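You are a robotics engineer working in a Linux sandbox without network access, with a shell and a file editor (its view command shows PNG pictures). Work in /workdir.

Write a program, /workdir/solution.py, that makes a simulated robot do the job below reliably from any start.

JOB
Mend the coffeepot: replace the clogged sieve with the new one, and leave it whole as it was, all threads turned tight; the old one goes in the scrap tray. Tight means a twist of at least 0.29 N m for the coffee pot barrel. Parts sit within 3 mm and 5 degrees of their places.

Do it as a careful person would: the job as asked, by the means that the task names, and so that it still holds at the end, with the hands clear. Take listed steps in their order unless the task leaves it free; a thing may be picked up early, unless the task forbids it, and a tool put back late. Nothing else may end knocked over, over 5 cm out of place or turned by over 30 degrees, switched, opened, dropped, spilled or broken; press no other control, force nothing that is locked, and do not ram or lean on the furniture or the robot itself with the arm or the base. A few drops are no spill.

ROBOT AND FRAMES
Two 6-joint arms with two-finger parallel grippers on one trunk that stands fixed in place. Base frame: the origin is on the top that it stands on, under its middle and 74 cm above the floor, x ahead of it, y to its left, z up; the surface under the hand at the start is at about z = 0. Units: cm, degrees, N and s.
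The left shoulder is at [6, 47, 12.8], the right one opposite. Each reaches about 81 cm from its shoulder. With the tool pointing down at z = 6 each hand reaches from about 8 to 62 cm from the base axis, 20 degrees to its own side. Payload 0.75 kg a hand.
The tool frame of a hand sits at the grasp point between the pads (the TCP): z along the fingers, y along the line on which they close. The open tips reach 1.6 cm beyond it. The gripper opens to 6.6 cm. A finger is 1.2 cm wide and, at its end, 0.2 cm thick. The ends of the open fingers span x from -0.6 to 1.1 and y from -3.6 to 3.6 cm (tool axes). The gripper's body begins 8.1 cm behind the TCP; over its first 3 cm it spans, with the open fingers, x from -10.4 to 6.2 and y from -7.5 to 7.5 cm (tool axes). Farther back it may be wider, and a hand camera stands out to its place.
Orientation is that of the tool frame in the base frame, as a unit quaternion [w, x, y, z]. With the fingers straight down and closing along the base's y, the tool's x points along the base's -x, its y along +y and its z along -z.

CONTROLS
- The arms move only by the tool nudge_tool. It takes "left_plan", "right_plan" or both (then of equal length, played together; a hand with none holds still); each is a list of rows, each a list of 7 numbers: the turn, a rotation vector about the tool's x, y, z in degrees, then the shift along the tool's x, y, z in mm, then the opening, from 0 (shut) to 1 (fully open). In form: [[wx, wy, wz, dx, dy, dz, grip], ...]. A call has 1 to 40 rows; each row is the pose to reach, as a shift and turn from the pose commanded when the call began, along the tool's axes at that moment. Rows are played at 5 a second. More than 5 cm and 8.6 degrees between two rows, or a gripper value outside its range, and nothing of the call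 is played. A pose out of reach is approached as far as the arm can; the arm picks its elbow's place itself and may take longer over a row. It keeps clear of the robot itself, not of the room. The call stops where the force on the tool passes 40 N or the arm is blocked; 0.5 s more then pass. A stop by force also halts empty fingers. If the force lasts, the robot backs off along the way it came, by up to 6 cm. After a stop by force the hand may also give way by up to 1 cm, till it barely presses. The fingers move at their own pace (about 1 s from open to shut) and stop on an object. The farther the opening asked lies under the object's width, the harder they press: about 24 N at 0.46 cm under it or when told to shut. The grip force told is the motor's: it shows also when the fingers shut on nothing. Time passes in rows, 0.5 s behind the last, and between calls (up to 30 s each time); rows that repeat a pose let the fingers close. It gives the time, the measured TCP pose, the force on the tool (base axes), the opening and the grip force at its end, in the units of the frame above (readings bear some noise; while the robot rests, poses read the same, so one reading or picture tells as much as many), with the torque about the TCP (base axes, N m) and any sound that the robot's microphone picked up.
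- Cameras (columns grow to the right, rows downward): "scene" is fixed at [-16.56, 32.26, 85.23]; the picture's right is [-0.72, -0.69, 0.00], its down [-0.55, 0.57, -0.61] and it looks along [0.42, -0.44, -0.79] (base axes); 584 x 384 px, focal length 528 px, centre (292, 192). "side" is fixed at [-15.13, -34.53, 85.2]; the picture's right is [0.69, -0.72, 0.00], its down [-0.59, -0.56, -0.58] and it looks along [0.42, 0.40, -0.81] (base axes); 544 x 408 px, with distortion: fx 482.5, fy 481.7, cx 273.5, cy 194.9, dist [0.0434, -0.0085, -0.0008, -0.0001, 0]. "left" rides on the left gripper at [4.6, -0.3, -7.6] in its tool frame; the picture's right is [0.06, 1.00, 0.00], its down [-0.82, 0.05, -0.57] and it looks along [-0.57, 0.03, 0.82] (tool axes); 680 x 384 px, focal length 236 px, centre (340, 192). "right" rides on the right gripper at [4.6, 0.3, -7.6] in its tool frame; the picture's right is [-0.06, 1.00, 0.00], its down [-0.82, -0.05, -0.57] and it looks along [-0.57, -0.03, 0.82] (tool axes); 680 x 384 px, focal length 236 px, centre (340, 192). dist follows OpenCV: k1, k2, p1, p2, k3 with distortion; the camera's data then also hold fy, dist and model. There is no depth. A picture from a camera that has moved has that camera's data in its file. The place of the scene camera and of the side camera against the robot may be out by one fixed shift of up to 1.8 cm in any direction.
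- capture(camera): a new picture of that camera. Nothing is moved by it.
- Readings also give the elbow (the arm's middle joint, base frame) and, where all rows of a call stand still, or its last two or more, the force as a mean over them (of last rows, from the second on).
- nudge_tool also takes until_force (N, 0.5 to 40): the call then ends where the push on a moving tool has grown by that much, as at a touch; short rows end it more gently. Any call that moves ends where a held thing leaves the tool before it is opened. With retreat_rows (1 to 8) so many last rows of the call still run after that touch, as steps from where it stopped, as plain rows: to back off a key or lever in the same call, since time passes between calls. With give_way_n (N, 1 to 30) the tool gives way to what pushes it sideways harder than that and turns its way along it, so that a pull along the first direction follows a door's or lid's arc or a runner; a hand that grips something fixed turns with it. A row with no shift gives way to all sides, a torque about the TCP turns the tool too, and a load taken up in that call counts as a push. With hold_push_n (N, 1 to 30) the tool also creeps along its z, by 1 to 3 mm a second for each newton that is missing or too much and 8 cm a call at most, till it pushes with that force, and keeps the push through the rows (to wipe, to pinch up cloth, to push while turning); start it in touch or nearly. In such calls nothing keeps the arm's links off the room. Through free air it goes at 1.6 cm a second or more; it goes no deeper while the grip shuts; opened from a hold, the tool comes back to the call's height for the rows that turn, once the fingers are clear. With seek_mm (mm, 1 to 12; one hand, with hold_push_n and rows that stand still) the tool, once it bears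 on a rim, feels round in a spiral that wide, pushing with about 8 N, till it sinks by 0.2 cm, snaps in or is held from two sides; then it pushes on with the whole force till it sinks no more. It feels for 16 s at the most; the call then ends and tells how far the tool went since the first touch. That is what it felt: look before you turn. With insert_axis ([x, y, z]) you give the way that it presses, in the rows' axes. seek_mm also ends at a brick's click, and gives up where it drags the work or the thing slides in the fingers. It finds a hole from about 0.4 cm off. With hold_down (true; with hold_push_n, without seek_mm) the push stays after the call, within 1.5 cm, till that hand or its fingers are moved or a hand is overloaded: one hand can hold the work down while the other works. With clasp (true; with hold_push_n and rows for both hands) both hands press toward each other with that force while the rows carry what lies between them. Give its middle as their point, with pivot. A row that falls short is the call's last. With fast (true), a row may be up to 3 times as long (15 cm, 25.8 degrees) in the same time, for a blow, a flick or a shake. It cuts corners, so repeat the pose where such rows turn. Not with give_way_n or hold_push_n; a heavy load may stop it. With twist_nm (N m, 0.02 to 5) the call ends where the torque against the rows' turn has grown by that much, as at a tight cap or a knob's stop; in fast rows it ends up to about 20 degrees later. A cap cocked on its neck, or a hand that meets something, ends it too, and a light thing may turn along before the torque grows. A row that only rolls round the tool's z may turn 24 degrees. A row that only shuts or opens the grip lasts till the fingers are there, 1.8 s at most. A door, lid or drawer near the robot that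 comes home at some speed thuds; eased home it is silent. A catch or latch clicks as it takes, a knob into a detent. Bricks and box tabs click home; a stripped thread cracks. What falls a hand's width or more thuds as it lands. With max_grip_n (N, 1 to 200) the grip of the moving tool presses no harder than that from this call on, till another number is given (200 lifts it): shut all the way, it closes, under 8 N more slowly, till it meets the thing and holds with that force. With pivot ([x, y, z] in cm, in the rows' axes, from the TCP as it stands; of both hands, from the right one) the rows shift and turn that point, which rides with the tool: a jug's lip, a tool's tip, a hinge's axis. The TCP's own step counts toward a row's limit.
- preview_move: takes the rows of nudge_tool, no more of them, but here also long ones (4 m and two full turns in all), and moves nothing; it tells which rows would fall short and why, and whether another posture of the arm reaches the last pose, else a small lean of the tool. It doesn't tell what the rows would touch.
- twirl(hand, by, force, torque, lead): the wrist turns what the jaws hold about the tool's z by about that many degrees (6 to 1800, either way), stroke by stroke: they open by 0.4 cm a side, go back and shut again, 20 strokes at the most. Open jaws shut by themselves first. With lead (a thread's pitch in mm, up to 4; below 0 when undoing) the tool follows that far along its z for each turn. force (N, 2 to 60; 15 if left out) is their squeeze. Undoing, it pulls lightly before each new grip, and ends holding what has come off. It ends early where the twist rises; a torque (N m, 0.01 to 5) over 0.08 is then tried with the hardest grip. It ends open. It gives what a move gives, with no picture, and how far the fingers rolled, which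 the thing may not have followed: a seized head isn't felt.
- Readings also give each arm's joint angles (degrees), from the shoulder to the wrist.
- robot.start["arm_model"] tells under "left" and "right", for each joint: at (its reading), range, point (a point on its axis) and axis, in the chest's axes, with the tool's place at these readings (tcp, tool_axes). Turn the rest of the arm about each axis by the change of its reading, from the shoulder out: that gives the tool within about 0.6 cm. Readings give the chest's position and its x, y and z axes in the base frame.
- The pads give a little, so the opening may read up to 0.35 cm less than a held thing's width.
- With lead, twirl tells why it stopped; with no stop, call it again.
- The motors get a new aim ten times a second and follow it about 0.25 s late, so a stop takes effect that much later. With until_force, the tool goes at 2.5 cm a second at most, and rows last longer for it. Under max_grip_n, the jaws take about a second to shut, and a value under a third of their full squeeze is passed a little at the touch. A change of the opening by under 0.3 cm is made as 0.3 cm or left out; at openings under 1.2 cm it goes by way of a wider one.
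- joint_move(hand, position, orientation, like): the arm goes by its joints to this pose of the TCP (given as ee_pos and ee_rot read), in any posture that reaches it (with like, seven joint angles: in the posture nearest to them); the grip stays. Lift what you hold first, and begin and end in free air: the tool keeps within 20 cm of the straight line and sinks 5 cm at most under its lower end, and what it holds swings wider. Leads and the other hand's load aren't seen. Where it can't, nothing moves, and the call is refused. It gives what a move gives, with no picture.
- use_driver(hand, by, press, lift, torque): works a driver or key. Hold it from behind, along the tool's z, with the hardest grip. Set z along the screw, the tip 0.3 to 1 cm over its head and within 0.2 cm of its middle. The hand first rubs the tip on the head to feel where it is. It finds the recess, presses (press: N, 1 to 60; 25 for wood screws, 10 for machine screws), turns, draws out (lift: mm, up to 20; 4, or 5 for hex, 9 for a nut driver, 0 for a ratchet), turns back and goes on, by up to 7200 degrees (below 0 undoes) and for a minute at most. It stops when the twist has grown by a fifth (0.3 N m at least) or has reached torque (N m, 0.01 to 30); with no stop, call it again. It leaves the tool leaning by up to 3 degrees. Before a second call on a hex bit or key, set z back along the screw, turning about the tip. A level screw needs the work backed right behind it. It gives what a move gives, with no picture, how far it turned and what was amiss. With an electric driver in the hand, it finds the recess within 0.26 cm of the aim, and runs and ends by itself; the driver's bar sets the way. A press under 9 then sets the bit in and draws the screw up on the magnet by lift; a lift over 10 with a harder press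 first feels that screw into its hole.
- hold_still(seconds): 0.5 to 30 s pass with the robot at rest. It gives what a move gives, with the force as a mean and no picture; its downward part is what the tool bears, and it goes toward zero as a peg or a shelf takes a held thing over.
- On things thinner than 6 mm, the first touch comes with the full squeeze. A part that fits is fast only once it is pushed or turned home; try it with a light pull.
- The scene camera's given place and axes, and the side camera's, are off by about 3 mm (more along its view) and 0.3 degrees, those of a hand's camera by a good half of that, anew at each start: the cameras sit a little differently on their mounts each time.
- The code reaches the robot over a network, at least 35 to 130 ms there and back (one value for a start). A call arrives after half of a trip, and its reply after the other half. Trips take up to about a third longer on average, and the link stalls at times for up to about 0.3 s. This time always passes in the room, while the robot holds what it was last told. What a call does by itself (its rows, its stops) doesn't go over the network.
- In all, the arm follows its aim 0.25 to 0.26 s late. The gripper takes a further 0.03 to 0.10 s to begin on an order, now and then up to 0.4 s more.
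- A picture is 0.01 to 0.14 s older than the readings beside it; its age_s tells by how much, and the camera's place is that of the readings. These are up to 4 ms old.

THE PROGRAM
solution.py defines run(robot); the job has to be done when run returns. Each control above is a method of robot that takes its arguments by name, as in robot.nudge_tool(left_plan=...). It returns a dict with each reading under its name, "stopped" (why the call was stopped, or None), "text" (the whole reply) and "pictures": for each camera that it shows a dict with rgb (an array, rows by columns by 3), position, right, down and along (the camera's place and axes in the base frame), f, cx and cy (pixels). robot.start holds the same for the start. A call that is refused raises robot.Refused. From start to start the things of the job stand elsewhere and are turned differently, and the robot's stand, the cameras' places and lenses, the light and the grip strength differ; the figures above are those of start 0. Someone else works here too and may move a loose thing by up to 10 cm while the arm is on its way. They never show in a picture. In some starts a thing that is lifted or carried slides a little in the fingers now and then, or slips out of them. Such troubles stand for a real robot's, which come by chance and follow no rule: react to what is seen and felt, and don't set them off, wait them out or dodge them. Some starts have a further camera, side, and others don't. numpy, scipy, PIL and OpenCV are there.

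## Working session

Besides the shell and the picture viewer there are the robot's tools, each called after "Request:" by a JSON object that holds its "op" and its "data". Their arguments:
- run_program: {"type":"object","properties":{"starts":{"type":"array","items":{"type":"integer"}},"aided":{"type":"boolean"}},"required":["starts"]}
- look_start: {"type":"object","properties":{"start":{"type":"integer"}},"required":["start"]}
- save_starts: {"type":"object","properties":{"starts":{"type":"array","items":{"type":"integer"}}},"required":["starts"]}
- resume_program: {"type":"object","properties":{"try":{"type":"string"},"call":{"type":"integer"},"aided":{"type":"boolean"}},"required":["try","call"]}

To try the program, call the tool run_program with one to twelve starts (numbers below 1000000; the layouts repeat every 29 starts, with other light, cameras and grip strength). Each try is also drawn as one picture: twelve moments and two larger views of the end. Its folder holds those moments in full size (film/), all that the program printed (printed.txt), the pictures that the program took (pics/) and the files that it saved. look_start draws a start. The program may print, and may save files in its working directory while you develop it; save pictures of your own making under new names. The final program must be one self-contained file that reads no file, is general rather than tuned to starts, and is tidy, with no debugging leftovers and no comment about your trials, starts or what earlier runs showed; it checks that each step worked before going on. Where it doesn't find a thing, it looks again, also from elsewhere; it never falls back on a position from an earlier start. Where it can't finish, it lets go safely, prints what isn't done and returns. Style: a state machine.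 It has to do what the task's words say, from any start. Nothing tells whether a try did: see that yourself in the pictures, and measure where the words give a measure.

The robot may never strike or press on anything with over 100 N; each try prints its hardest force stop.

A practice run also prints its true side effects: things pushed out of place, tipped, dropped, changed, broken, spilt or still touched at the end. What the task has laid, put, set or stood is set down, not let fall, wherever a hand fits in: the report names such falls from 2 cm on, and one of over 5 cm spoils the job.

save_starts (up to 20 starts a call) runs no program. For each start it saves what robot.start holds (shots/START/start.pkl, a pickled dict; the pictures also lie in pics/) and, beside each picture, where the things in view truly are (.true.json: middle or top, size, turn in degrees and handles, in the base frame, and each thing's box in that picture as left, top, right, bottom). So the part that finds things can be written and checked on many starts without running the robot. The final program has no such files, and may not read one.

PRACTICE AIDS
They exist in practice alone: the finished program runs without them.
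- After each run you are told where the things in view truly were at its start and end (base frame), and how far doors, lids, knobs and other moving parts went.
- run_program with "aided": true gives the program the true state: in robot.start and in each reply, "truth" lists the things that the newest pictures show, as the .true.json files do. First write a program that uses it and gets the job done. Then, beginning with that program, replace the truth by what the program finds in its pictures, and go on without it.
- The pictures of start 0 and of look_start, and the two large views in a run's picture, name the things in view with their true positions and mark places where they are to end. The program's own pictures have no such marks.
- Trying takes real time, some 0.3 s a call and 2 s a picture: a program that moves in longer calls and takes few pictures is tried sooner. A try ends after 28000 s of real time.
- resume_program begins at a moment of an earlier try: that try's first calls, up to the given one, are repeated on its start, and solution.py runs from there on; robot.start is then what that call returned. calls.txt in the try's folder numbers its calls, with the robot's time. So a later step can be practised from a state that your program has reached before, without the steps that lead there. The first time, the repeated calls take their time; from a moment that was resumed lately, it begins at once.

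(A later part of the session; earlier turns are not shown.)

```bash
cd /workdir; cat o; W=150 ./o 046_start33 '1,/== stand_up/d;/^389 /,$d' 'new tam lid old jug'; W=170 ./o 046_start33 '1,/^449 /d;/^504 /,$d' 'new tam lid old jug' | grep -v "grip<\|ease<\|trim<" | cut -c1-170
```

```text
#!/bin/bash
# o run [sed script] [things to drop]
S="${2:-}"; for t in $3; do S="$S; s/ $t\[[^]]*\] y[-0-9]* t[0-9]*//"; done
grep -v '^\(left_\|right_\|chest\|time_s\)' $(ls /workdir/runs/$1/out.txt 2>/dev/null || ls /workdir/runs/$1*/out.txt) | sed "$S" | cut -c1-${W:-250}
369 l go<straighten 501s [37.47 31.09 22.97] z [ 9.7 17. ] q -20 92 -79 F [ 0.2 -0.1 -5.9] Tz -0.01 w 5.81 32.5   
370 l sweep<straighten 506s [25.96 33.46 23.28] z [ 0.7 -0.3] q -0 91 2 F [ 6.7 -4.9  4.5] Tz -0.05 w 5.81 33.5   
371 l sweep<stand_up 511s [26.12 33.46 22.61] z [-13.5 -52. ] q 60 102 -121 F [ 1.  -1.6  2.6] Tz 0.17 w 5.81 32.9   
372 l go<stand_up 513s [26.15 33.47  9.64] z [-13.4 -52.3] q 59 86 -148 F [1.8 0.8 4.4] Tz -0.17 w 5.81 32.8   
373 l go<lower 514s [26.19 33.51  7.2 ] z [-13.2 -52.3] q 59 83 -154 F [2.5 0.9 2.6] Tz -0.14 w 5.81 32.5   
374 l trim<descend 515s [26.01 33.53  6.83] z [-13.5 -52.3] q 59 83 -154 F [ 1.9 -0.7  3.3] Tz -0.01 w 5.81 32.7   
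375 l trim<descend 516s [26.05 33.62  6.48] z [-13.4 -52.1] q 59 82 -154 F [0.1 0.6 3.2] Tz 0.01 w 5.81 32.5   
376 l trim<descend 517s [26.03 33.57  6.09] z [-13.5 -52.2] q 59 82 -155 F [ 0.  -0.3  2.5] Tz -0.1 w 5.81 33.0   
377 l trim<descend 518s [26.1  33.54  5.81] z [-13.2 -52.2] q 59 82 -156 F [2.1 0.5 3.9] Tz -0.14 w 5.81 33.2   
378 l trim<descend 518s [26.16 33.52  5.71] z [-12.9 -52.4] q 60 82 -156 F [-0.2  4.4 14.4] Tz -0.07 w 5.81 32.3   
379 l ease<let_go 519s [26.16 33.51  5.7 ] z [-12.9 -52.4] q 60 82 -156 F [0.4 2.6 6.7] Tz 0.0 w 5.81 33.1   
380 l grip<let_go 520s [26.14 33.5   5.69] z [-12.9 -52.4] q 60 82 -156 F [1.4 0.8 1.8] Tz -0.08 w 6.59 0.0   
381 l go<let_go 522s [27.11 37.59  7.2 ] z [-13.1 -52.4] q 52 88 -154 F [-1.9 -1.4 -7.3] Tz 0.2 w 6.59 0.2   
382 l go<straighten 524s [27.11 37.75 22.89] z [-13.  -52.3] q 56 108 -125 F [ 0.  -0.4 -6.3] Tz 0.15 w 6.59 0.1   
383 l sweep<straighten 530s [26.03 33.61 23.13] z [ 0.1 -0.8] q 0 91 2 F [ 0.5  1.  -4.9] Tz -0.01 w 6.59 0.0   
== pick_up ['barrel'] call 383 engaged 0
384 l go<pass_over 531s [26.18 33.27 16.23] z [-0.5  0.8] q -0 78 3 F [1.  0.5 4.6] Tz -0.01 w 6.59 0.0   
386 PIC l bar[26.1,33.4,3.9] y-52 t180
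    fit LONE_BARREL [26.53 33.43  0.39] ax [ 0.1 -0. ] top [26.53 33.43  6.59] sc 0.74 d [ 0.44  0.12 -0.41] 3.0
387 l go<pick_up 535s [26.57 33.39 14.9 ] z [ 0.1 -0.2] q -0 75 33 F [ 0.6 -1.5  4.9] Tz -0.04 w 6.59 0.1   
388 l go<settle 537s [26.44 33.48  9.74] z [-0.  -0.1] q -0 64 32 F [ 1.2 -0.3  5.3] Tz 0.01 w 6.59 0.0   
390 PIC l bar[26.1,33.4,3.9] y-52 t180
    fit LONE_BARREL [26.48 33.49  0.45] ax [ 0.1 -0.2] top [26.49 33.47  6.65] sc 0.62 d [-0.05  0.04  0.05] 1.0
391 l trim<settle 539s [26.58 33.41  9.  ] z [0.2 0.3] q -0 62 33 F [ 0.7 -0.3  4.7] Tz -0.02 w 6.59 0.2   
392 l trim<settle 540s [26.44 33.39  8.86] z [-0.1  0. ] q -0 62 32 F [ 0.5 -0.8  5.4] Tz 0.0 w 6.59 0.1   
393 l trim<descend 541s [26.51 33.49  8.27] z [ 0.2 -0.2] q -0 60 33 F [-0.3 -1.   5.2] Tz -0.01 w 6.59 0.2   
394 l trim<descend 542s [26.48 33.5   7.73] z [-0.1 -0.4] q 0 59 32 F [ 0.6 -0.8  5.3] Tz 0.01 w 6.59 0.0   
395 l trim<descend 542s [26.49 33.54  7.16] z [ 0.1 -0.1] q -0 58 32 F [0.6 0.  5.1] Tz 0.03 w 6.59 0.1   
396 l trim<descend 544s [26.51 33.47  6.57] z [-0.4  0.2] q -0 57 32 F [0.9 0.1 5.2] Tz 0.03 w 6.59 0.0   
397 l trim<descend 544s [26.52 33.5   5.96] z [0.2 0.3] q -1 55 33 F [ 1.1 -0.7  4.5] Tz -0.01 w 6.59 0.2   
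398 l trim<descend 545s [26.47 33.4   5.64] z [-0.1 -0. ] q -0 55 33 F [-0.9 -0.9  5.7] Tz -0.01 w 6.59 0.1   
399 l ease<close_on 546s [26.44 33.42  5.59] z [-0.1 -0. ] q -0 54 33 F [-1.8  0.6 -2.5] Tz -0.01 w 6.59 0.0   
400 l grip<close_on 548s [26.44 33.42  5.58] z [-0. -0.] q -0 54 33 F [ 2.9 -2.5  4.6] Tz -0.03 w 5.89 32.9   
401 l go<pick_up 549s [26.47 33.39  7.8 ] z [ 0.6 -0.3] q -0 59 33 F [ 0.8  0.4 -8.6] Tz -0.01 w 5.89 32.7   
== insert ['barrel'] call 401 engaged 0
== sight_past ['barrel'] call 401 engaged 0
402 l go<pass_over 551s [26.38 33.41 19.42] z [ 0.7 -0.5] q -0 83 33 F [ 0.2 -1.2 -6.6] Tz 0.01 w 5.89 32.5   
403 l go<pass_over 555s [28.6   3.96 18.82] z [-0.7  0.5] q 0 95 -4 F [-7.2 13.5 -6.2] Tz 0.04 w 5.89 32.8   
405 PIC l bar[28.1,3.9,17.1] y-118 t179
== measure_held ['barrel', ''] call 405 engaged 0
    fit LONE_BARREL [28.6   3.8  13.69] ax [ 0.4 -0.5] top [28.64  3.74 19.89] sc 0.34 d [ 0.06 -0.03  0.02] 0.7
   -> in hand [-0.11  0.05  5.11] [ 0.1 -0.3]
    fit JUG [23.32  2.51  0.07] ax [-2.9 -3.5] top [22.85  1.93  9.54] sc 0.42 d [0.05 0.09 0.04] 2.0
406 l go<pass_over 558s [17.41 -0.08 19.36] z [-0.2  0.5] q -0 96 10 F [-3.5 13.5 -6.3] Tz -0.03 w 5.89 32.3   
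408 PIC l bar[16.9,0.0,17.6] y-118 t179
== measure_held ['barrel', ''] call 408 engaged 0
    fit LONE_BARREL [17.28 -0.03 14.41] ax [ 0.3 -0. ] top [17.32 -0.03 20.61] sc 0.32 d [-0.07  0.16  0.15] 0.7
   -> in hand [ 0.04 -0.03  4.96] [0.4 0.3]
    fit JUG [22.88  1.85 -0.06] ax [-0.6  0.1] top [22.77  1.87  9.44] sc 0.50 d [-0.07 -0.07 -0.06] 2.0
   -> [22.81  1.86  9.36]
409 l go<insert 562s [22.72  1.56 18.18] z [0.  0.5] q -0 93 3 F [  5.5 -15.5   2.2] Tz 0.06 w 5.89 32.9   
410 l go<settle 564s [22.89  1.83 14.88] z [0.  0.5] q -0 87 3 F [  6.1 -16.1   2.4] Tz 0.07 w 5.89 33.3   
411 l trim<settle 564s [22.76  1.76 14.87] z [0.3 0.5] q -1 87 3 F [  4.5 -11.3  -0.7] Tz 0.01 w 5.89 32.8   
412 l trim<settle 565s [22.84  1.82 14.77] z [0.3 0.5] q -1 86 3 F [  5.7 -16.1   1.7] Tz 0.06 w 5.89 32.8   
413 l trim<descend 566s [22.97  1.75 14.68] z [0.4 0.2] q -1 86 3 F [  5.1 -13.5   2.4] Tz 0.0 w 5.89 33.2   
414 l trim<descend 567s [22.87  1.79 14.24] z [0.2 0.2] q -0 85 3 F [  4.6 -15.    4.1] Tz -0.02 w 5.89 32.8   
415 l trim<descend 568s [22.83  1.83 13.97] z [0.2 0. ] q -0 84 3 F [  5.1 -13.3   2. ] Tz 0.0 w 5.89 33.3   
416 l trim<descend 568s [22.83  1.83 13.76] z [ 0.2 -0. ] q -0 84 3 F [  4.1 -12.6   1.7] Tz -0.04 w 5.89 32.7   
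417 l trim<descend 569s [22.77  1.81 13.59] z [ 0.1 -0.2] q -0 84 3 F [  4.1 -13.5   2. ] Tz -0.02 w 5.89 33.1   
418 l ease<let_go 570s [22.81  1.81 13.58] z [ 0.1 -0.3] q -0 83 3 F [ 2.8 -7.3  0.1] Tz 0.04 w 5.89 32.8   
419 l grip<let_go 571s [22.83  1.75 13.59] z [ 0.2 -0.5] q -0 83 3 F [ 3.3 -8.7  0.8] Tz -0.01 w 6.59 0.1   
420 l go<let_go 573s [22.9   1.71 17.93] z [ 0.1 -0.4] q -0 92 3 F [-0.4  0.4 -6.3] Tz 0.01 w 6.59 0.1   
== is_seated ['barrel'] call 420 engaged 0
421 l go<pass_over 574s [22.83  1.92 20.7 ] z [ 0.3 -0.3] q -0 97 3 F [-4.2 11.8 -6.7] Tz -0.04 w 6.59 0.0   
423 PIC l bar[22.4,1.9,11.7] y-119 t180
    fit OPEN_POT [22.68  2.03 -0.92] ax [ 0.9 -0.9] top [22.93  1.79 14.47] sc 0.54 d [ 0.15 -0.07 -0.93] 2.0
    fit BARREL [22.88  2.03  8.3 ] ax [ 0.3 -2.2] top [22.92  1.8  14.5 ] sc 0.55 d [ 0.09 -0.09  0.02] 0.7
   -> True
#### STATE TIGHTEN call 423
== tighten [] call 423 engaged 0
== hold_handle [] call 423 engaged 0
424 l go<pass_over 576s [22.8   1.95 23.14] z [ 0.2 -0.4] q -0 102 3 F [-4.9 14.8 -6.9] Tz 0.03 w 6.59 0.0   
425 l go<pass_over 580s [19.82 27.11 26.35] z [ 0.1 -1.2] q 0 97 2 F [ 3.9 -7.   4.2] Tz 0.06 w 6.59 0.0   
426 r go<pass_over 582s [ 20.77 -13.7   22.28] z [ 4.7 27.6] q 10 55 -24 F [ 0.3 -0.2  5.6] Tz 0.06 w 3.04 0.0   
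428 PIC r bar[22.4,1.9,11.7] y-119 t180
    fit OPEN_POT [22.72  3.14 -1.7 ] ax [-1.9  1.1] top [22.21  3.43 13.69] sc 0.47 d [-0.72  1.63 -1.71] 3.0
429 r sweep<hold_handle 587s [20.49 -9.21 10.1 ] z [ 7.2 48. ] q -54 -23 38 F [-2.1  2.5  4.2] Tz -0.2 w 3.04 0.0   
430 r grip<hold_handle 589s [20.47 -9.2  10.14] z [ 7.3 48.2] q -53 -24 37 F [-0.3  0.1  2.6] Tz -0.13 w 3.65 0.0   
431 r go<settle 590s [20.66 -7.05  8.5 ] z [ 6.4 48.2] q -48 -25 32 F [-4.  -8.7  3.7] Tz -0.09 w 3.65 0.1   
433 PIC r bar[22.4,1.9,11.7] y-119 t180
    fit Handle [22.06  1.62 -0.51] ax [-0.  0.] top [22.06  1.62 -0.51] sc 0.68 d [-0.15 -1.81 -0.51] 1.2
434 r go<settle 593s [21.05 -5.38  5.71] z [ 6.7 48.3] q -38 -29 22 F [-3.  -8.4  5.3] Tz -0.06 w 3.65 0.1   
435 r grip<hold_handle 594s [21.03 -5.27  5.75] z [ 6.6 48.4] q -38 -29 22 F [-2.8 -8.4  1.2] Tz 0.01 w 1.26 32.2   
   -> pot [22.21  3.43  0.  ] handle -98.0 tray [ 18.8 -18.8   0. ]
436 l go<pass_over 597s [22.46  3.41 22.41] z [-0.1  1. ] q -0 100 3 F [-4.2 14.5 -7.3] Tz 0.03 w 6.59 0.0   
437 l go<pass_over 598s [22.27  3.35 21.63] z [-0.3  0.3] q -0 98 3 F [  6.  -14.5   6. ] Tz -0.02 w 6.59 0.1   
439 PIC l bar[22.4,2.0,11.7] y-118 t180
    fit OPEN_POT [22.66  2.09 -0.87] ax [ 0.7 -0.5] top [22.85  1.95 14.53] sc 0.56 d [ 0.64 -1.48 -0.87] 3.0
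    dq [-0.01  0.17  0.04  0.13 -0.75 -2.84] -> [22.67  2.12 -0.83] [ 0.7 -0.5]
440 l go<settle 601s [22.65  2.05 17.82] z [ 0.2 -0.3] q -0 91 3 F [ 1.6 -2.2  4.3] Tz -0.05 w 6.59 0.0   
442 PIC l bar[22.4,2.1,11.7] y-118 t180
    fit OPEN_POT [22.63  2.18 -0.71] ax [ 0.7 -0.6] top [22.83  2.03 14.69] sc 0.52 d [-0.02  0.05 -0.71] 1.0
443 l trim<settle 604s [22.7   2.08 16.97] z [ 0.1 -0.1] q -0 89 3 F [ 0.2 -4.2  5. ] Tz 0.05 w 6.59 0.0   
444 l trim<descend 605s [22.79  2.08 16.33] z [-0.1  0.3] q -0 89 3 F [ 1.1 -2.2  4.4] Tz -0.03 w 6.59 0.1   
445 l trim<descend 606s [22.78  2.1  15.63] z [-0.1  0.3] q -0 88 3 F [ 0.5 -4.   5.4] Tz 0.03 w 6.59 0.1   
446 l trim<descend 606s [22.79  2.07 15.12] z [-0.1  0.1] q -0 87 3 F [ 1.8 -2.8  4. ] Tz -0.02 w 6.59 0.0   
447 l trim<descend 608s [22.62  2.04 14.29] z [-0.5 -0.1] q 0 85 3 F [ 1.3 -5.7  4.8] Tz 0.04 w 6.59 0.0   
448 l trim<descend 608s [22.88  2.15 13.81] z [ 0.1 -0. ] q -0 84 3 F [ 1.3 -3.5  4.4] Tz 0.02 w 6.59 0.0   
449 l trim<settle 609s [22.71  2.06 13.66] z [ 0.1 -0.2] q -0 83 3 F [ 1.1 -3.2  3.6] Tz -0.02 w 6.59 0.1   
450 l ease<close_on 610s [22.71  2.05 13.63] z [ 0.1 -0.2] q -0 83 3 F [-0.9  3.2 -1.6] Tz -0.03 w 6.59 0.1   
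451 l grip<close_on 612s [22.71  2.06 13.63] z [ 0.1 -0.1] q -0 83 3 F [-0.7  3.2  0.9] Tz -0.03 w 5.89 32.7   
452 l roll<turn_barrel 619s [22.84  2.15 13.63] z [ 0.1 -0. ] q -0 83 -137 F [-3.  6.  0.] Tz 0.0 w 5.89 33.1 {'twist_nm': 0.15} stopped in row 20 (le
== turn_up_to [0.3] call 452 engaged 141
453 l turn_up_to<g 620s [22.84  2.16 13.64] z [0.1 0. ] q -0 83 -139 F [-2.1  6.2  0.6] Tz 0.02 w 5.89 33.0   
454 l turn_up_to<g 621s [22.84  2.16 13.66] z [0.1 0. ] q -0 83 -140 F [-1.6  4.7 -0.4] Tz 0.05 w 5.89 33.2   
455 l turn_up_to<g 623s [22.84  2.16 13.67] z [0.1 0. ] q -0 83 -141 F [-1.9  5.4  0.3] Tz 0.0 w 5.89 32.9   
456 l turn_up_to<g 624s [22.85  2.16 13.66] z [-0. -0.] q -0 83 -143 F [ 0.  -1.1  0.3] Tz 0.04 w 5.89 32.9   
457 l turn_up_to<g 625s [22.89  2.18 13.63] z [0.2 0. ] q -0 83 -144 F [ 1.4 -4.9  3.4] Tz 0.05 w 5.89 32.6   
458 l turn_up_to<g 627s [22.87  2.17 13.63] z [ 0. -0.] q -0 83 -146 F [ 0.3 -0.8  1.2] Tz 0.04 w 5.89 32.9   
459 l turn_up_to<g 628s [22.89  2.16 13.62] z [0.2 0. ] q -0 83 -147 F [ 2.3 -2.9  2.7] Tz 0.07 w 5.89 32.8   
460 l ease<regrip_barrel 629s [22.85  2.14 13.62] z [ 0. -0.] q -0 83 -147 F [-1.6  2.7  0.6] Tz 0.03 w 5.89 32.9   
461 l grip<regrip_barrel 630s [22.91  2.17 13.62] z [0.2 0.1] q -0 83 -147 F [ 1.6 -3.1  0.6] Tz 0.02 w 6.59 0.2   
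462 l roll<regrip_barrel 635s [22.84  2.25 13.59] z [0.  0.2] q -0 84 160 F [-2.7  9.1 -4.3] Tz -0.02 w 6.59 0.1   
463 l trim<settle 636s [22.79  2.2  13.61] z [0.  0.1] q -0 83 160 F [-1.7  5.8 -2. ] Tz -0.04 w 6.59 0.0   
464 l grip<regrip_barrel 637s [22.83  2.15 13.62] z [0.2 0. ] q -0 83 160 F [-1.1  3.3  0.4] Tz 0.0 w 5.89 32.5   
465 l roll<turn_barrel 645s [22.92  2.12 13.57] z [ 0.5 -0.2] q -1 83 10 F [-2.1  6.8  0. ] Tz -0.01 w 5.89 32.7 {'twist_nm': 0.15} stopped in row 21 
== turn_up_to [0.3] call 465 engaged 291
466 l turn_up_to<g 646s [22.92  2.12 13.57] z [ 0.4 -0.3] q -0 83 9 F [-2.2  4.   0.1] Tz 0.02 w 5.89 32.9   
467 l turn_up_to<g 648s [22.97  2.13 13.56] z [ 0.6 -0.2] q -1 83 8 F [ 0.6 -1.1  0.1] Tz 0.06 w 5.89 33.0   
468 l turn_up_to<g 649s [22.97  2.14 13.56] z [ 0.6 -0.2] q -1 83 6 F [0.7 0.6 1.3] Tz 0.0 w 5.89 32.5   
469 l turn_up_to<g 651s [22.97  2.12 13.56] z [ 0.6 -0.2] q -1 83 5 F [-0.3  0.   0.6] Tz 0.03 w 5.89 32.7   
470 l turn_up_to<g 652s [22.95  2.11 13.55] z [ 0.6 -0.3] q -1 83 3 F [ 2.8 -5.7  4.4] Tz 0.06 w 5.89 33.0   
471 l turn_up_to<g 653s [22.95  2.12 13.56] z [ 0.6 -0.2] q -1 83 2 F [-2.6  4.5 -0.6] Tz 0.02 w 5.89 32.7   
472 l turn_up_to<g 655s [22.93  2.14 13.57] z [ 0.5 -0.2] q -1 83 0 F [-1.8  4.9  0.4] Tz 0.01 w 5.89 32.7   
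473 l roll<turn_barrel 660s [23.02  2.1  13.53] z [ 0.6 -0.5] q -1 82 -160 F [-0.6  2.2  7.9] Tz 0.12 w 5.86 32.3 {'twist_nm': 0.15}  
474 l ease<regrip_barrel 661s [23.02  2.1  13.52] z [ 0.6 -0.5] q -1 82 -160 F [-0.1  1.4  2.2] Tz 0.06 w 5.86 32.2   
475 l grip<regrip_barrel 662s [22.99  2.12 13.5 ] z [ 0.5 -0.5] q -0 82 -160 F [-0.3 -0.2  1.4] Tz 0.03 w 6.59 0.1   
476 l roll<regrip_barrel 667s [22.97  2.24 13.38] z [0.5 0. ] q -1 83 160 F [ 0.8 -1.   2.4] Tz 0.03 w 6.59 0.0   
477 l trim<settle 668s [22.74  2.1  12.89] z [0.  0.3] q -0 83 160 F [-3.7 11.1 -2.6] Tz -0.02 w 6.59 0.0   
478 l trim<settle 669s [22.75  2.01 13.32] z [0.  0.4] q -0 83 160 F [-4.6 13.4 -3.8] Tz -0.06 w 6.59 0.0   
479 l grip<regrip_barrel 670s [22.71  1.97 13.33] z [-0.1  0.2] q -0 83 160 F [-1.   5.5  1.6] Tz -0.01 w 5.9 32.4   
480 l roll<turn_barrel 675s [22.7   1.97 13.28] z [0. 0.] q -0 83 78 F [-2.1  5.9 -3.2] Tz -0.02 w 5.9 33.0 {'twist_nm': 0.15} stopped in row 12 (left
== turn_up_to [0.5] call 480 engaged 532
481 l turn_up_to<g 676s [22.73  1.98 13.29] z [0.2 0.1] q -0 83 77 F [ 2.2 -5.5  3.7] Tz 0.08 w 5.9 32.9   
482 l turn_up_to<g 678s [22.73  1.96 13.28] z [0.1 0. ] q -0 83 76 F [ 2.6 -3.9  4. ] Tz 0.08 w 5.9 33.1   
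483 l turn_up_to<g 679s [22.72  1.96 13.27] z [-0.1 -0. ] q -0 83 74 F [-0.5 -1.   2.3] Tz 0.05 w 5.9 32.8   
484 l turn_up_to<g 680s [22.73  1.98 13.28] z [-0.  0.] q -0 83 73 F [-1.   5.5 -2.5] Tz 0.05 w 5.9 32.4   
485 l turn_up_to<g 682s [22.75  2.   13.28] z [0.1 0.1] q -0 83 71 F [ 1.5 -6.   4.9] Tz 0.09 w 5.9 32.8   
486 l turn_up_to<g 683s [22.71  1.99 13.28] z [-0.1  0. ] q -0 83 69 F [ 0.3 -1.   1.2] Tz 0.04 w 5.9 32.7   
487 l turn_up_to<g 684s [22.75  2.   13.27] z [0.1 0. ] q -0 83 68 F [ 2.3 -5.1  4.9] Tz 0.07 w 5.9 32.4   
488 l roll<turn_barrel 689s [22.85  2.04 13.27] z [ 0.2 -0.1] q -0 83 -49 F [ 2.1 -2.2  9.9] Tz 0.16 w 5.9 32.4 {'twist_nm': 0.15}  
489 l roll<turn_barrel 699s [22.94  1.97 13.28] z [ 0.2 -0.3] q -0 83 -127 F [ 1.2 -0.7  8.7] Tz 0.09 w 5.9 32.6 {'twist_nm': 0.15}  
490 l roll<turn_barrel 703s [22.86  1.92 13.27] z [ 0.1 -0.5] q -0 82 -160 F [ 1.4 -3.3 10.6] Tz 0.09 w 5.9 32.3 {'twist_nm': 0.15}  
491 l ease<regrip_barrel 704s [22.86  1.93 13.27] z [ 0.1 -0.5] q -0 82 -160 F [ 2.5 -7.4  8.8] Tz 0.05 w 5.9 33.0   
492 l grip<regrip_barrel 706s [22.85  1.97 13.28] z [ 0.1 -0.3] q -0 83 -160 F [-1.5  5.2 -2.2] Tz -0.02 w 6.59 0.0   
493 l roll<regrip_barrel 711s [22.83  2.1  13.03] z [0.1 0.1] q -0 83 159 F [ 0.   2.9 -0.1] Tz -0.01 w 6.59 0.1   
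494 l grip<regrip_barrel 712s [22.8   2.15 13.02] z [-0.   0.2] q -0 83 160 F [-1.6  2.   0.8] Tz -0.01 w 5.9 33.1   
495 l roll<turn_barrel 726s [22.97  2.12 13.01] z [0.3 0.1] q -0 82 83 F [ 3.5 -7.1 12. ] Tz 0.15 w 5.9 33.1 {'twist_nm': 0.15}  
< truncated lines 153-829 >
1062 l trim<settle 2041s [23.11  2.5  17.21] z [ 0.  -0.1] q 0 90 3 F [ 2.  -4.4  4.8] Tz 0.01 w 6.59 0.1   
1063 l trim<descend 2042s [23.25  2.52 16.7 ] z [ 0.1 -0.2] q 0 89 3 F [ 1.  -3.9  5. ] Tz 0.03 w 6.59 0.0   
1064 l trim<descend 2043s [23.14  2.56 15.92] z [-0.1  0.3] q -0 88 3 F [-3.2  5.8 -0.2] Tz 0.0 w 6.59 0.0   
1065 l trim<descend 2044s [23.13  2.5  15.3 ] z [-0.   0.1] q 0 86 3 F [ 1.9 -4.5  3.9] Tz -0.03 w 6.59 0.1   
1066 l trim<descend 2045s [23.25  2.52 14.78] z [ 0.  -0.1] q 0 85 3 F [ 0.6 -4.3  3.6] Tz 0.02 w 6.59 0.1   
1067 l trim<descend 2046s [23.17  2.61 14.19] z [-0.   0.1] q 0 84 3 F [ 2.5 -3.5  4.8] Tz -0.02 w 6.59 0.0   
1068 l trim<settle 2047s [23.18  2.51 14.15] z [ 0.1 -0.2] q -0 84 3 F [ 1.6 -1.   3.4] Tz -0.02 w 6.59 0.0   
1069 l ease<close_on 2048s [23.18  2.51 14.14] z [ 0.1 -0.1] q -0 84 3 F [ 1.4 -2.8  1.5] Tz -0.05 w 6.59 0.0   
1070 l grip<close_on 2049s [23.17  2.54 14.13] z [ 0.1 -0. ] q -0 84 3 F [-1.8  5.9  0.4] Tz 0.01 w 5.87 32.6   
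1071 l roll<turn_barrel 2056s [23.21  2.63 14.09] z [0.2 0.2] q -0 84 -159 F [ 0.6 -1.1  5.3] Tz 0.05 w 5.87 33.0 {'twist_nm': 0.15}  
1072 l ease<regrip_barrel 2057s [23.22  2.63 14.08] z [0.2 0.2] q -0 84 -160 F [ 0.  -0.2  2.6] Tz 0.02 w 5.87 32.7   
1073 l grip<regrip_barrel 2058s [23.16  2.61 14.08] z [-0.   0.1] q -0 84 -160 F [ 0.3 -0.8  1. ] Tz 0.06 w 6.59 0.1   
1074 l roll<regrip_barrel 2063s [23.11  2.57 14.04] z [0.1 0.1] q -0 84 160 F [-0.8  2.6 -0.1] Tz 0.01 w 6.59 0.0   
1075 l grip<regrip_barrel 2065s [23.15  2.59 14.05] z [0.2 0.1] q -0 84 160 F [-2.5  4.9  0.2] Tz 0.04 w 5.81 32.6   
1076 l roll<turn_barrel 2076s [23.29  2.56 14.03] z [ 0.5 -0.2] q -0 83 -95 F [-1.9  6.3 -0.1] Tz -0.05 w 5.81 32.0 {'twist_nm': 0.15} stopped in row 
== turn_up_to [0.3] call 1076 engaged 417
1077 l turn_up_to<g 2078s [23.29  2.56 14.03] z [ 0.5 -0.2] q -0 83 -96 F [-0.3  2.5  0.5] Tz 0.03 w 5.81 32.2   
1078 l turn_up_to<g 2079s [23.3   2.56 14.03] z [ 0.5 -0.2] q -0 83 -98 F [-1.   1.4  0.1] Tz 0.0 w 5.81 32.7   
1079 l turn_up_to<g 2080s [23.3   2.56 14.03] z [ 0.5 -0.2] q -0 84 -99 F [-1.5  5.3  0.9] Tz -0.01 w 5.81 32.5   
1080 l turn_up_to<g 2082s [23.29  2.56 14.05] z [ 0.5 -0.2] q -0 84 -101 F [-1.6  5.4  0.2] Tz 0.04 w 5.81 32.5   
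1081 l turn_up_to<g 2083s [23.29  2.56 14.03] z [ 0.4 -0.2] q -0 84 -102 F [ 1.1 -0.2  0.7] Tz 0.05 w 5.81 32.8   
1082 l turn_up_to<g 2085s [23.32  2.58 14.02] z [ 0.5 -0.1] q -0 83 -103 F [ 3.5 -9.1  7. ] Tz 0.11 w 5.81 33.3   
1083 l turn_up_to<g 2086s [23.34  2.58 14.02] z [ 0.4 -0.2] q -0 83 -105 F [ 0.2 -0.5  1. ] Tz 0.04 w 5.81 32.1   
1084 l roll<turn_barrel 2089s [23.36  2.55 14.04] z [ 0.4 -0.4] q -0 83 -160 F [ 0.3 -0.5  6.4] Tz 0.1 w 5.81 32.8 {'twist_nm': 0.15}  
1085 l ease<regrip_barrel 2090s [23.37  2.55 14.04] z [ 0.5 -0.4] q -0 83 -160 F [ 0.2 -0.5  5.6] Tz 0.07 w 5.81 32.4   
1086 l grip<regrip_barrel 2091s [23.36  2.55 14.04] z [ 0.4 -0.3] q -0 83 -160 F [-2.   5.3 -2.3] Tz 0.02 w 6.59 0.1   
1087 l roll<regrip_barrel 2096s [23.34  2.6  13.87] z [ 0.3 -0.2] q -0 83 159 F [-0.2  2.7  0.3] Tz -0.02 w 6.59 0.0   
1088 l trim<settle 2097s [23.22  2.54 13.41] z [-0.1  0.2] q 0 83 160 F [-1.9  6.9  0. ] Tz 0.0 w 6.59 0.1   
1089 l grip<regrip_barrel 2099s [23.16  2.52 13.32] z [-0.2  0.3] q 0 83 160 F [-0.4  1.8  3. ] Tz -0.02 w 5.82 33.0   
1090 l roll<turn_barrel 2108s [23.27  2.61 13.3 ] z [-0.1  0.3] q -0 83 -17 F [-0.5  2.3  6. ] Tz 0.08 w 5.82 33.0 {'twist_nm': 0.15}  
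1091 l roll<turn_barrel 2117s [23.28  2.58 13.27] z [-0.2  0.1] q 0 83 -95 F [ 1.3 -0.3  9.6] Tz 0.06 w 5.82 32.0 {'twist_nm': 0.15}  
1092 l roll<turn_barrel 2127s [23.24  2.58 13.25] z [-0.1  0.2] q -0 83 -160 F [ 1.9 -3.2 12. ] Tz 0.12 w 5.82 31.8 {'twist_nm': 0.15}  
1093 l ease<regrip_barrel 2128s [23.25  2.58 13.25] z [-0.1  0.2] q -0 83 -160 F [ 0.6 -3.2  4.2] Tz 0.12 w 5.82 31.9   
1094 l grip<regrip_barrel 2130s [23.24  2.59 13.25] z [-0.1  0.2] q -0 83 -160 F [-2.   5.  -1.6] Tz -0.01 w 6.59 0.1   
1095 l roll<regrip_barrel 2135s [23.23  2.59 13.13] z [-0.   0.2] q -0 83 159 F [-1.2  1.8 -0.5] Tz -0.03 w 6.59 0.1   
1096 l grip<regrip_barrel 2136s [23.23  2.59 13.13] z [-0.   0.2] q -0 83 160 F [0.1 2.6 0.3] Tz -0.03 w 5.87 33.0   
1097 l roll<turn_barrel 2148s [23.23  2.55 13.1 ] z [0.1 0.1] q -0 82 82 F [ 3.2 -9.1 12.7] Tz 0.17 w 5.86 31.6 {'twist_nm': 0.15}  
1098 l roll<turn_barrel 2157s [23.33  2.62 13.09] z [ 0.1 -0. ] q -0 82 5 F [ 2.1 -5.1 11.4] Tz 0.13 w 5.86 32.0 {'twist_nm': 0.15}  
1099 l roll<turn_barrel 2166s [23.46  2.68 13.07] z [0.1 0. ] q -0 82 -74 F [0.2 1.8 6.3] Tz 0.12 w 5.86 31.9 {'twist_nm': 0.15}  
1100 l roll<turn_barrel 2174s [23.31  2.55 13.08] z [ 0.2 -0.1] q -0 82 -151 F [ 1.3 -2.7  9. ] Tz 0.13 w 5.84 31.3 {'twist_nm': 0.15}  
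1101 l ease<regrip_barrel 2175s [23.32  2.55 13.08] z [ 0.2 -0.1] q -0 82 -152 F [0.5 1.3 0.5] Tz 0.05 w 5.84 32.0   
1102 l grip<regrip_barrel 2176s [23.3   2.55 13.07] z [ 0.2 -0.1] q -0 82 -152 F [-1.5  1.7 -0.7] Tz 0.03 w 6.59 0.1   
1103 l roll<regrip_barrel 2181s [23.31  2.54 13.08] z [ 0.3 -0. ] q -0 82 159 F [-1.   3.5 -1.8] Tz 0.01 w 6.59 0.0   
1104 l grip<regrip_barrel 2182s [23.31  2.54 13.08] z [ 0.3 -0. ] q -0 82 160 F [-0.6  1.4 -0.2] Tz -0.01 w 5.81 32.8   
1105 l roll<turn_barrel 2196s [23.32  2.53 13.07] z [ 0.1 -0.1] q 0 82 82 F [-0.7  1.6  5.3] Tz 0.11 w 5.81 32.4 {'twist_nm': 0.15}  
== unscrew [array([23.18,  2.53, 13.93])] call 1105 engaged 720
1106 l roll<turn_barrel 2198s [23.23  2.53 13.28] z [0.1 0.1] q -0 83 160 F [-0.4  2.8 -6.1] Tz -0.03 w 5.81 32.4   
1107 l ease<regrip_barrel 2199s [23.26  2.41 13.3 ] z [ 0.2 -0.3] q -0 82 160 F [ 3.3 -7.5  0.6] Tz -0.04 w 5.81 33.1   
1108 l grip<regrip_barrel 2200s [23.28  2.42 13.33] z [ 0.3 -0.3] q -0 82 160 F [ 0.1 -1.6 -2.5] Tz 0.0 w 6.59 0.1   
1109 l roll<regrip_barrel 2205s [23.28  2.41 13.44] z [ 0.2 -0.4] q -0 82 -160 F [ 1.5 -5.6 -1.3] Tz 0.0 w 6.59 0.1   
1110 l trim<settle 2206s [23.26  2.47 13.44] z [ 0.1 -0.2] q -0 83 -160 F [ 1.  -0.5 -2.3] Tz 0.03 w 6.59 0.0   
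1111 l grip<regrip_barrel 2207s [23.26  2.48 13.46] z [ 0.1 -0.2] q -0 83 -160 F [ 2.1 -3.2 -0.4] Tz -0.03 w 5.82 32.5   
1112 l roll<turn_barrel 2216s [23.19  2.49 13.84] z [ 0.2 -0.2] q -0 83 152 F [-0.3  2.2 -5.5] Tz -0.04 w 5.82 33.3   
1113 l roll<turn_barrel 2216s [23.21  2.49 13.87] z [ 0.2 -0.2] q -0 83 160 F [ 0.4  0.  -4.9] Tz -0.03 w 5.82 33.1   
1114 l ease<regrip_barrel 2217s [23.28  2.49 13.86] z [ 0.3 -0.3] q -0 83 160 F [ 3.6 -9.   2.3] Tz -0.03 w 5.82 33.3   
1115 l grip<regrip_barrel 2218s [23.26  2.5  13.85] z [ 0.3 -0.3] q -0 83 160 F [ 2.2 -4.8  0.9] Tz -0.02 w 6.59 0.0   
1116 l roll<regrip_barrel 2223s [23.16  2.52 13.92] z [ 0.2 -0.2] q -0 83 -160 F [ 0.6 -0.3 -2.3] Tz -0.01 w 6.59 0.1   
1117 l grip<regrip_barrel 2225s [23.19  2.54 13.94] z [ 0.2 -0.2] q -0 83 -160 F [-1.7  3.4  0. ] Tz 0.02 w 5.9 32.9   
1118 l roll<turn_barrel 2233s [23.21  2.6  14.11] z [ 0.2 -0.1] q -0 84 159 F [ 0.1  0.7 -1.9] Tz 0.0 w 5.9 33.1   
1119 l ease<regrip_barrel 2234s [23.22  2.64 14.09] z [ 0.2 -0.1] q -0 84 160 F [  4.  -10.    2.2] Tz 0.04 w 5.9 32.3   
1120 l grip<regrip_barrel 2235s [23.21  2.63 14.07] z [ 0.2 -0.1] q -0 84 160 F [ 3.6 -9.6  3.2] Tz -0.04 w 6.59 0.0   
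1121 l roll<regrip_barrel 2240s [23.22  2.65 14.07] z [ 0.3 -0.1] q -0 84 -159 F [ 0.1  0.9 -1.4] Tz 0.01 w 6.59 0.2   
1122 l grip<regrip_barrel 2242s [23.17  2.62 14.07] z [ 0.2 -0.2] q -0 84 -160 F [ 1.4 -4.2  1.7] Tz 0.0 w 5.9 32.8   
1123 l roll<turn_barrel 2244s [23.11  2.59 14.17] z [ 0.2 -0.2] q -0 84 -67 F [ 2.9 -7.5  0.4] Tz -0.04 w 5.9 33.4   
1124 l go<unscrew 2246s [23.16  2.65 15.87] z [-0.   0.3] q -0 88 -67 F [-1.8  3.4 -7.1] Tz 0.03 w 5.9 32.9   
1126 PIC l bar[22.9,2.3,13.6] y133 t179
1127 l go<lift_out 2249s [23.2   2.69 17.93] z [-0.   0.4] q -0 92 -67 F [-1.7  3.2 -5.8] Tz 0.0 w 5.9 33.2   
1128 l go<lift_out 2250s [23.1   2.57 19.89] z [-0.   0.4] q -0 95 -67 F [-5.2 15.5 -6.5] Tz -0.02 w 5.9 33.1   
== stand_down [] call 1128 engaged 0
== recover [] call 1128 engaged 0
== release_handle [] call 1129 engaged 0
1130 r grip<release_handle 2253s [20.38 -4.88  5.33] z [13.5 46.6] q -10 -26 5 F [-0.6 -2.3 -2.1] Tz 0.07 w 3.62 0.1   
1131 r go<release_handle 2255s [ 18.75 -10.51   9.17] z [13.5 46.8] q -16 -21 11 F [ 3.3  8.5 -6.4] Tz 0.01 w 3.62 0.0   
1132 r sweep<release_handle 2259s [ 19.86 -27.15  26.12] z [0.4 0.3] q -2 95 -0 F [-0.5  1.7 -6.6] Tz 0.0 w 3.62 0.0   
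== set_down ['barrel'] call 1132 engaged 0
1133 l go<pass_over 2264s [25.79 33.4  20.2 ] z [ 0.3 -0.8] q 1 85 2 F [ 7.6 -4.7  1.7] Tz -0.03 w 5.9 32.7   
1134 l go<pass_over 2266s [25.98 33.51  9.51] z [-0.5  0.4] q -0 64 2 F [1.7 0.1 4.2] Tz -0.02 w 5.9 32.9   
1136 PIC l bar[26.0,33.2,7.5] y-122 t180
== measure_held ['barrel', ''] call 1136 engaged 0
    fit LONE_BARREL [25.95 33.59  4.14] ax [ 0.3 -0.7] top [25.98 33.51 10.33] sc 0.41 d [-0.02  0.01  0.08] 0.7
   -> in hand [-0.    0.04  5.22] [ 0.1 -0.4]
1137 l go<lower 2269s [26.12 33.4   7.23] z [-0.4 -0.5] q 1 58 2 F [ 1.1 -0.8  5. ] Tz -0.02 w 5.9 32.3   
1138 l trim<descend 2270s [25.97 33.45  6.83] z [ 0.1 -0.3] q 0 57 2 F [1.8 0.6 4.1] Tz 0.05 w 5.9 33.2   
1139 l trim<descend 2270s [25.85 33.45  6.45] z [-0.6  0.1] q 0 57 2 F [-1.   1.9  3.1] Tz 0.03 w 5.9 32.9   
1140 l trim<descend 2271s [26.08 33.32  6.21] z [ 0.1 -0.4] q 0 56 2 F [ 0.4 -0.8  5.1] Tz -0.06 w 5.9 32.7   
1141 l trim<descend 2272s [26.11 33.4   5.89] z [-0.2 -0.6] q 1 55 2 F [ 0.8 -1.5  8.2] Tz -0.07 w 5.9 33.0   
1142 l trim<descend 2273s [26.13 33.36  5.83] z [-0.1 -0.5] q 1 55 2 F [-0.3  0.2 12.5] Tz 0.1 w 5.9 33.1   
1143 l ease<let_go 2274s [26.12 33.34  5.8 ] z [ 0.1 -0.2] q 0 55 2 F [ 1.5 -1.   2.8] Tz 0.09 w 5.9 33.0   
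1144 l grip<let_go 2275s [26.12 33.34  5.81] z [ 0.1 -0.3] q 0 55 2 F [-0.6  0.5 -1. ] Tz 0.02 w 6.59 0.1   
1145 l go<let_go 2277s [26.21 33.36 10.57] z [ 0.4 -0.3] q 0 65 2 F [-0.1  0.3 -7.7] Tz 0.01 w 6.59 0.1   
1146 l go<pass_over 2279s [26.15 33.45 22.97] z [ 0.4 -0.3] q 0 91 2 F [ 1.4  0.2 -5. ] Tz 0.03 w 6.59 0.0   
1147 l go<pass_over 2280s [20.08 27.03 25.86] z [-0.1  0.3] q -0 97 3 F [-4.3  5.9 -6.8] Tz -0.03 w 6.59 0.1   
Not done: set the barrel on; turn the barrel tight; put the tamper in; put the lid on; stand the pot back in its place
TROUBLES []
452 l roll<turn_barrel 619s [22.84  2.15 13.63] z [ 0.1 -0. ] q -0 83 -137 F [-3.  6.  0.] Tz 0.0 w 5.89 33.1 {'twist_nm': 0.15} stopped in row 20 (left hand): the torque
== turn_up_to [0.3] call 452 engaged 141
453 l turn_up_to<g 620s [22.84  2.16 13.64] z [0.1 0. ] q -0 83 -139 F [-2.1  6.2  0.6] Tz 0.02 w 5.89 33.0   
454 l turn_up_to<g 621s [22.84  2.16 13.66] z [0.1 0. ] q -0 83 -140 F [-1.6  4.7 -0.4] Tz 0.05 w 5.89 33.2   
455 l turn_up_to<g 623s [22.84  2.16 13.67] z [0.1 0. ] q -0 83 -141 F [-1.9  5.4  0.3] Tz 0.0 w 5.89 32.9   
456 l turn_up_to<g 624s [22.85  2.16 13.66] z [-0. -0.] q -0 83 -143 F [ 0.  -1.1  0.3] Tz 0.04 w 5.89 32.9   
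457 l turn_up_to<g 625s [22.89  2.18 13.63] z [0.2 0. ] q -0 83 -144 F [ 1.4 -4.9  3.4] Tz 0.05 w 5.89 32.6   
458 l turn_up_to<g 627s [22.87  2.17 13.63] z [ 0. -0.] q -0 83 -146 F [ 0.3 -0.8  1.2] Tz 0.04 w 5.89 32.9   
459 l turn_up_to<g 628s [22.89  2.16 13.62] z [0.2 0. ] q -0 83 -147 F [ 2.3 -2.9  2.7] Tz 0.07 w 5.89 32.8   
462 l roll<regrip_barrel 635s [22.84  2.25 13.59] z [0.  0.2] q -0 84 160 F [-2.7  9.1 -4.3] Tz -0.02 w 6.59 0.1   
465 l roll<turn_barrel 645s [22.92  2.12 13.57] z [ 0.5 -0.2] q -1 83 10 F [-2.1  6.8  0. ] Tz -0.01 w 5.89 32.7 {'twist_nm': 0.15} stopped in row 21 (left hand): the tor
== turn_up_to [0.3] call 465 engaged 291
466 l turn_up_to<g 646s [22.92  2.12 13.57] z [ 0.4 -0.3] q -0 83 9 F [-2.2  4.   0.1] Tz 0.02 w 5.89 32.9   
467 l turn_up_to<g 648s [22.97  2.13 13.56] z [ 0.6 -0.2] q -1 83 8 F [ 0.6 -1.1  0.1] Tz 0.06 w 5.89 33.0   
468 l turn_up_to<g 649s [22.97  2.14 13.56] z [ 0.6 -0.2] q -1 83 6 F [0.7 0.6 1.3] Tz 0.0 w 5.89 32.5   
469 l turn_up_to<g 651s [22.97  2.12 13.56] z [ 0.6 -0.2] q -1 83 5 F [-0.3  0.   0.6] Tz 0.03 w 5.89 32.7   
470 l turn_up_to<g 652s [22.95  2.11 13.55] z [ 0.6 -0.3] q -1 83 3 F [ 2.8 -5.7  4.4] Tz 0.06 w 5.89 33.0   
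471 l turn_up_to<g 653s [22.95  2.12 13.56] z [ 0.6 -0.2] q -1 83 2 F [-2.6  4.5 -0.6] Tz 0.02 w 5.89 32.7   
472 l turn_up_to<g 655s [22.93  2.14 13.57] z [ 0.5 -0.2] q -1 83 0 F [-1.8  4.9  0.4] Tz 0.01 w 5.89 32.7   
473 l roll<turn_barrel 660s [23.02  2.1  13.53] z [ 0.6 -0.5] q -1 82 -160 F [-0.6  2.2  7.9] Tz 0.12 w 5.86 32.3 {'twist_nm': 0.15}  
476 l roll<regrip_barrel 667s [22.97  2.24 13.38] z [0.5 0. ] q -1 83 160 F [ 0.8 -1.   2.4] Tz 0.03 w 6.59 0.0   
480 l roll<turn_barrel 675s [22.7   1.97 13.28] z [0. 0.] q -0 83 78 F [-2.1  5.9 -3.2] Tz -0.02 w 5.9 33.0 {'twist_nm': 0.15} stopped in row 12 (left hand): the torque g
== turn_up_to [0.5] call 480 engaged 532
481 l turn_up_to<g 676s [22.73  1.98 13.29] z [0.2 0.1] q -0 83 77 F [ 2.2 -5.5  3.7] Tz 0.08 w 5.9 32.9   
482 l turn_up_to<g 678s [22.73  1.96 13.28] z [0.1 0. ] q -0 83 76 F [ 2.6 -3.9  4. ] Tz 0.08 w 5.9 33.1   
483 l turn_up_to<g 679s [22.72  1.96 13.27] z [-0.1 -0. ] q -0 83 74 F [-0.5 -1.   2.3] Tz 0.05 w 5.9 32.8   
484 l turn_up_to<g 680s [22.73  1.98 13.28] z [-0.  0.] q -0 83 73 F [-1.   5.5 -2.5] Tz 0.05 w 5.9 32.4   
485 l turn_up_to<g 682s [22.75  2.   13.28] z [0.1 0.1] q -0 83 71 F [ 1.5 -6.   4.9] Tz 0.09 w 5.9 32.8   
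486 l turn_up_to<g 683s [22.71  1.99 13.28] z [-0.1  0. ] q -0 83 69 F [ 0.3 -1.   1.2] Tz 0.04 w 5.9 32.7   
487 l turn_up_to<g 684s [22.75  2.   13.27] z [0.1 0. ] q -0 83 68 F [ 2.3 -5.1  4.9] Tz 0.07 w 5.9 32.4   
488 l roll<turn_barrel 689s [22.85  2.04 13.27] z [ 0.2 -0.1] q -0 83 -49 F [ 2.1 -2.2  9.9] Tz 0.16 w 5.9 32.4 {'twist_nm': 0.15}  
489 l roll<turn_barrel 699s [22.94  1.97 13.28] z [ 0.2 -0.3] q -0 83 -127 F [ 1.2 -0.7  8.7] Tz 0.09 w 5.9 32.6 {'twist_nm': 0.15}  
490 l roll<turn_barrel 703s [22.86  1.92 13.27] z [ 0.1 -0.5] q -0 82 -160 F [ 1.4 -3.3 10.6] Tz 0.09 w 5.9 32.3 {'twist_nm': 0.15}  
493 l roll<regrip_barrel 711s [22.83  2.1  13.03] z [0.1 0.1] q -0 83 159 F [ 0.   2.9 -0.1] Tz -0.01 w 6.59 0.1   
495 l roll<turn_barrel 726s [22.97  2.12 13.01] z [0.3 0.1] q -0 82 83 F [ 3.5 -7.1 12. ] Tz 0.15 w 5.9 33.1 {'twist_nm': 0.15}  
496 l roll<turn_barrel 736s [22.81  2.05 13.  ] z [ 0.  -0.2] q -0 82 4 F [-2.4  4.1  4.9] Tz 0.1 w 5.9 32.8 {'twist_nm': 0.15}  
497 l roll<turn_barrel 746s [22.74  2.1  12.97] z [-0.1 -0.1] q -0 82 -74 F [-1.6  1.7  7.5] Tz 0.18 w 5.9 32.5 {'twist_nm': 0.15}  
498 l roll<turn_barrel 754s [22.78  2.12 12.95] z [-0.1 -0.1] q -0 82 -152 F [-0.1 -0.3 11.4] Tz 0.11 w 5.9 33.1 {'twist_nm': 0.15}  
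501 l roll<regrip_barrel 762s [22.79  2.17 12.83] z [-0.   0.1] q -0 82 159 F [ 2.5 -4.6  3.7] Tz 0.02 w 6.59 0.1   
503 l roll<turn_barrel 777s [22.91  2.17 12.83] z [0.2 0.1] q -0 82 83 F [ 2.4 -2.4  9.6] Tz 0.14 w 5.9 32.9 {'twist_nm': 0.15}  
== unscrew [array([22.71,  2.08, 13.59])] call 503 engaged 720
```

```bash
cd /workdir; for d in runs/03[6-9]_* runs/040_*; do echo "$(basename $d) $(grep ' l turn_up_to' $d/out.txt | sed 's/.*Tz \([-0-9.]*\) w [0-9.]* \([0-9.]*\).*/\1/' | tail -16 | tr '\n' ' ') F $(grep ' l turn_up_to' $d/out.txt | tail -1 | sed 's/.* w \([0-9.]* [0-9.]*\).*/\1/') | $(grep '== turn_up_to' $d/out.txt | sed 's/.*engaged//' | tr '\n' ' ')"; done
```

```text
036_start10 0.22 0.38 0.46 0.57  F 5.8 31.0 |  734 
036_start9 0.22 0.49 0.53  F 5.81 30.2 |  737 
037_start12 0.21 0.35 0.37 0.41 0.48 0.49 0.57  F 5.83 25.5 |  737 
037_start15 0.23 0.35 0.37 0.36 0.41 0.47 0.49 0.54  F 5.82 31.7 |  725 
037_start17 0.14 0.28 0.36 0.32 0.41 0.41 0.41 0.44 0.5 0.55  F 5.82 31.7 |  750 
037_start18 0.26 0.29 0.34 0.38 0.45 0.51  F 5.81 26.3 |  727 
037_start21 0.32 0.35 0.33 0.32 0.41 0.44 0.44 0.49 0.55  F 5.81 31.3 |  727 
037_start25 0.16 0.25 0.26 0.31 0.33 0.37 0.44 0.5 0.52  F 5.83 25.1 |  786 
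037_start26 0.14 0.26 0.32 0.34 0.37 0.44 0.55  F 5.87 32.8 |  725 
037_start28 0.19 0.28 0.37 0.41 0.48 0.3 0.35 0.41 0.37 0.47 0.52  F 5.83 29.8 |  726 
038_start13 0.17 0.24 0.36 0.39 0.43 0.46 0.52  F 5.82 33.0 |  726 
038_start14 0.22 0.29 0.31 0.38 0.46 0.46 0.57  F 5.84 26.9 |  727 
038_start16 0.24 0.39 0.4 0.44 0.45 0.46 0.46 0.53  F 5.81 26.8 |  737 
038_start19 0.17 0.26 0.28 0.35 0.4 0.42 0.46 0.54  F 5.82 28.6 |  755 
038_start20 0.18 0.25 0.33 0.35 0.39 0.41 0.52  F 5.83 31.7 |  725 
038_start22 0.16 0.26 0.42 0.44 0.52  F 5.81 32.7 |  741 
038_start23 0.17 0.24 0.32 0.38 0.47 0.47 0.53  F 5.82 26.9 |  724 
038_start24 0.09 0.24 0.25 0.31 0.38 0.45 0.43 0.44 0.36 0.18  F 5.85 31.4 |  768 
038_start27  F  | 
038_start29 0.18 0.24 0.26 0.31 0.33 0.36 0.35 0.44 0.49 0.51  F 5.83 26.9 |  770 
038_start31 0.21 0.43 0.5 0.55  F 5.8 31.9 |  736 
038_start32 0.13 0.27 0.35 0.42 0.47 0.52  F 5.81 33.0 |  725 
039_start27  F  | 
040_start33 0.2 0.36 0.39 0.4 0.46 0.54  F 5.81 31.3 |  738 
040_start34 0.24 0.32 0.43 0.48 0.52  F 5.88 32.1 |  764 
```

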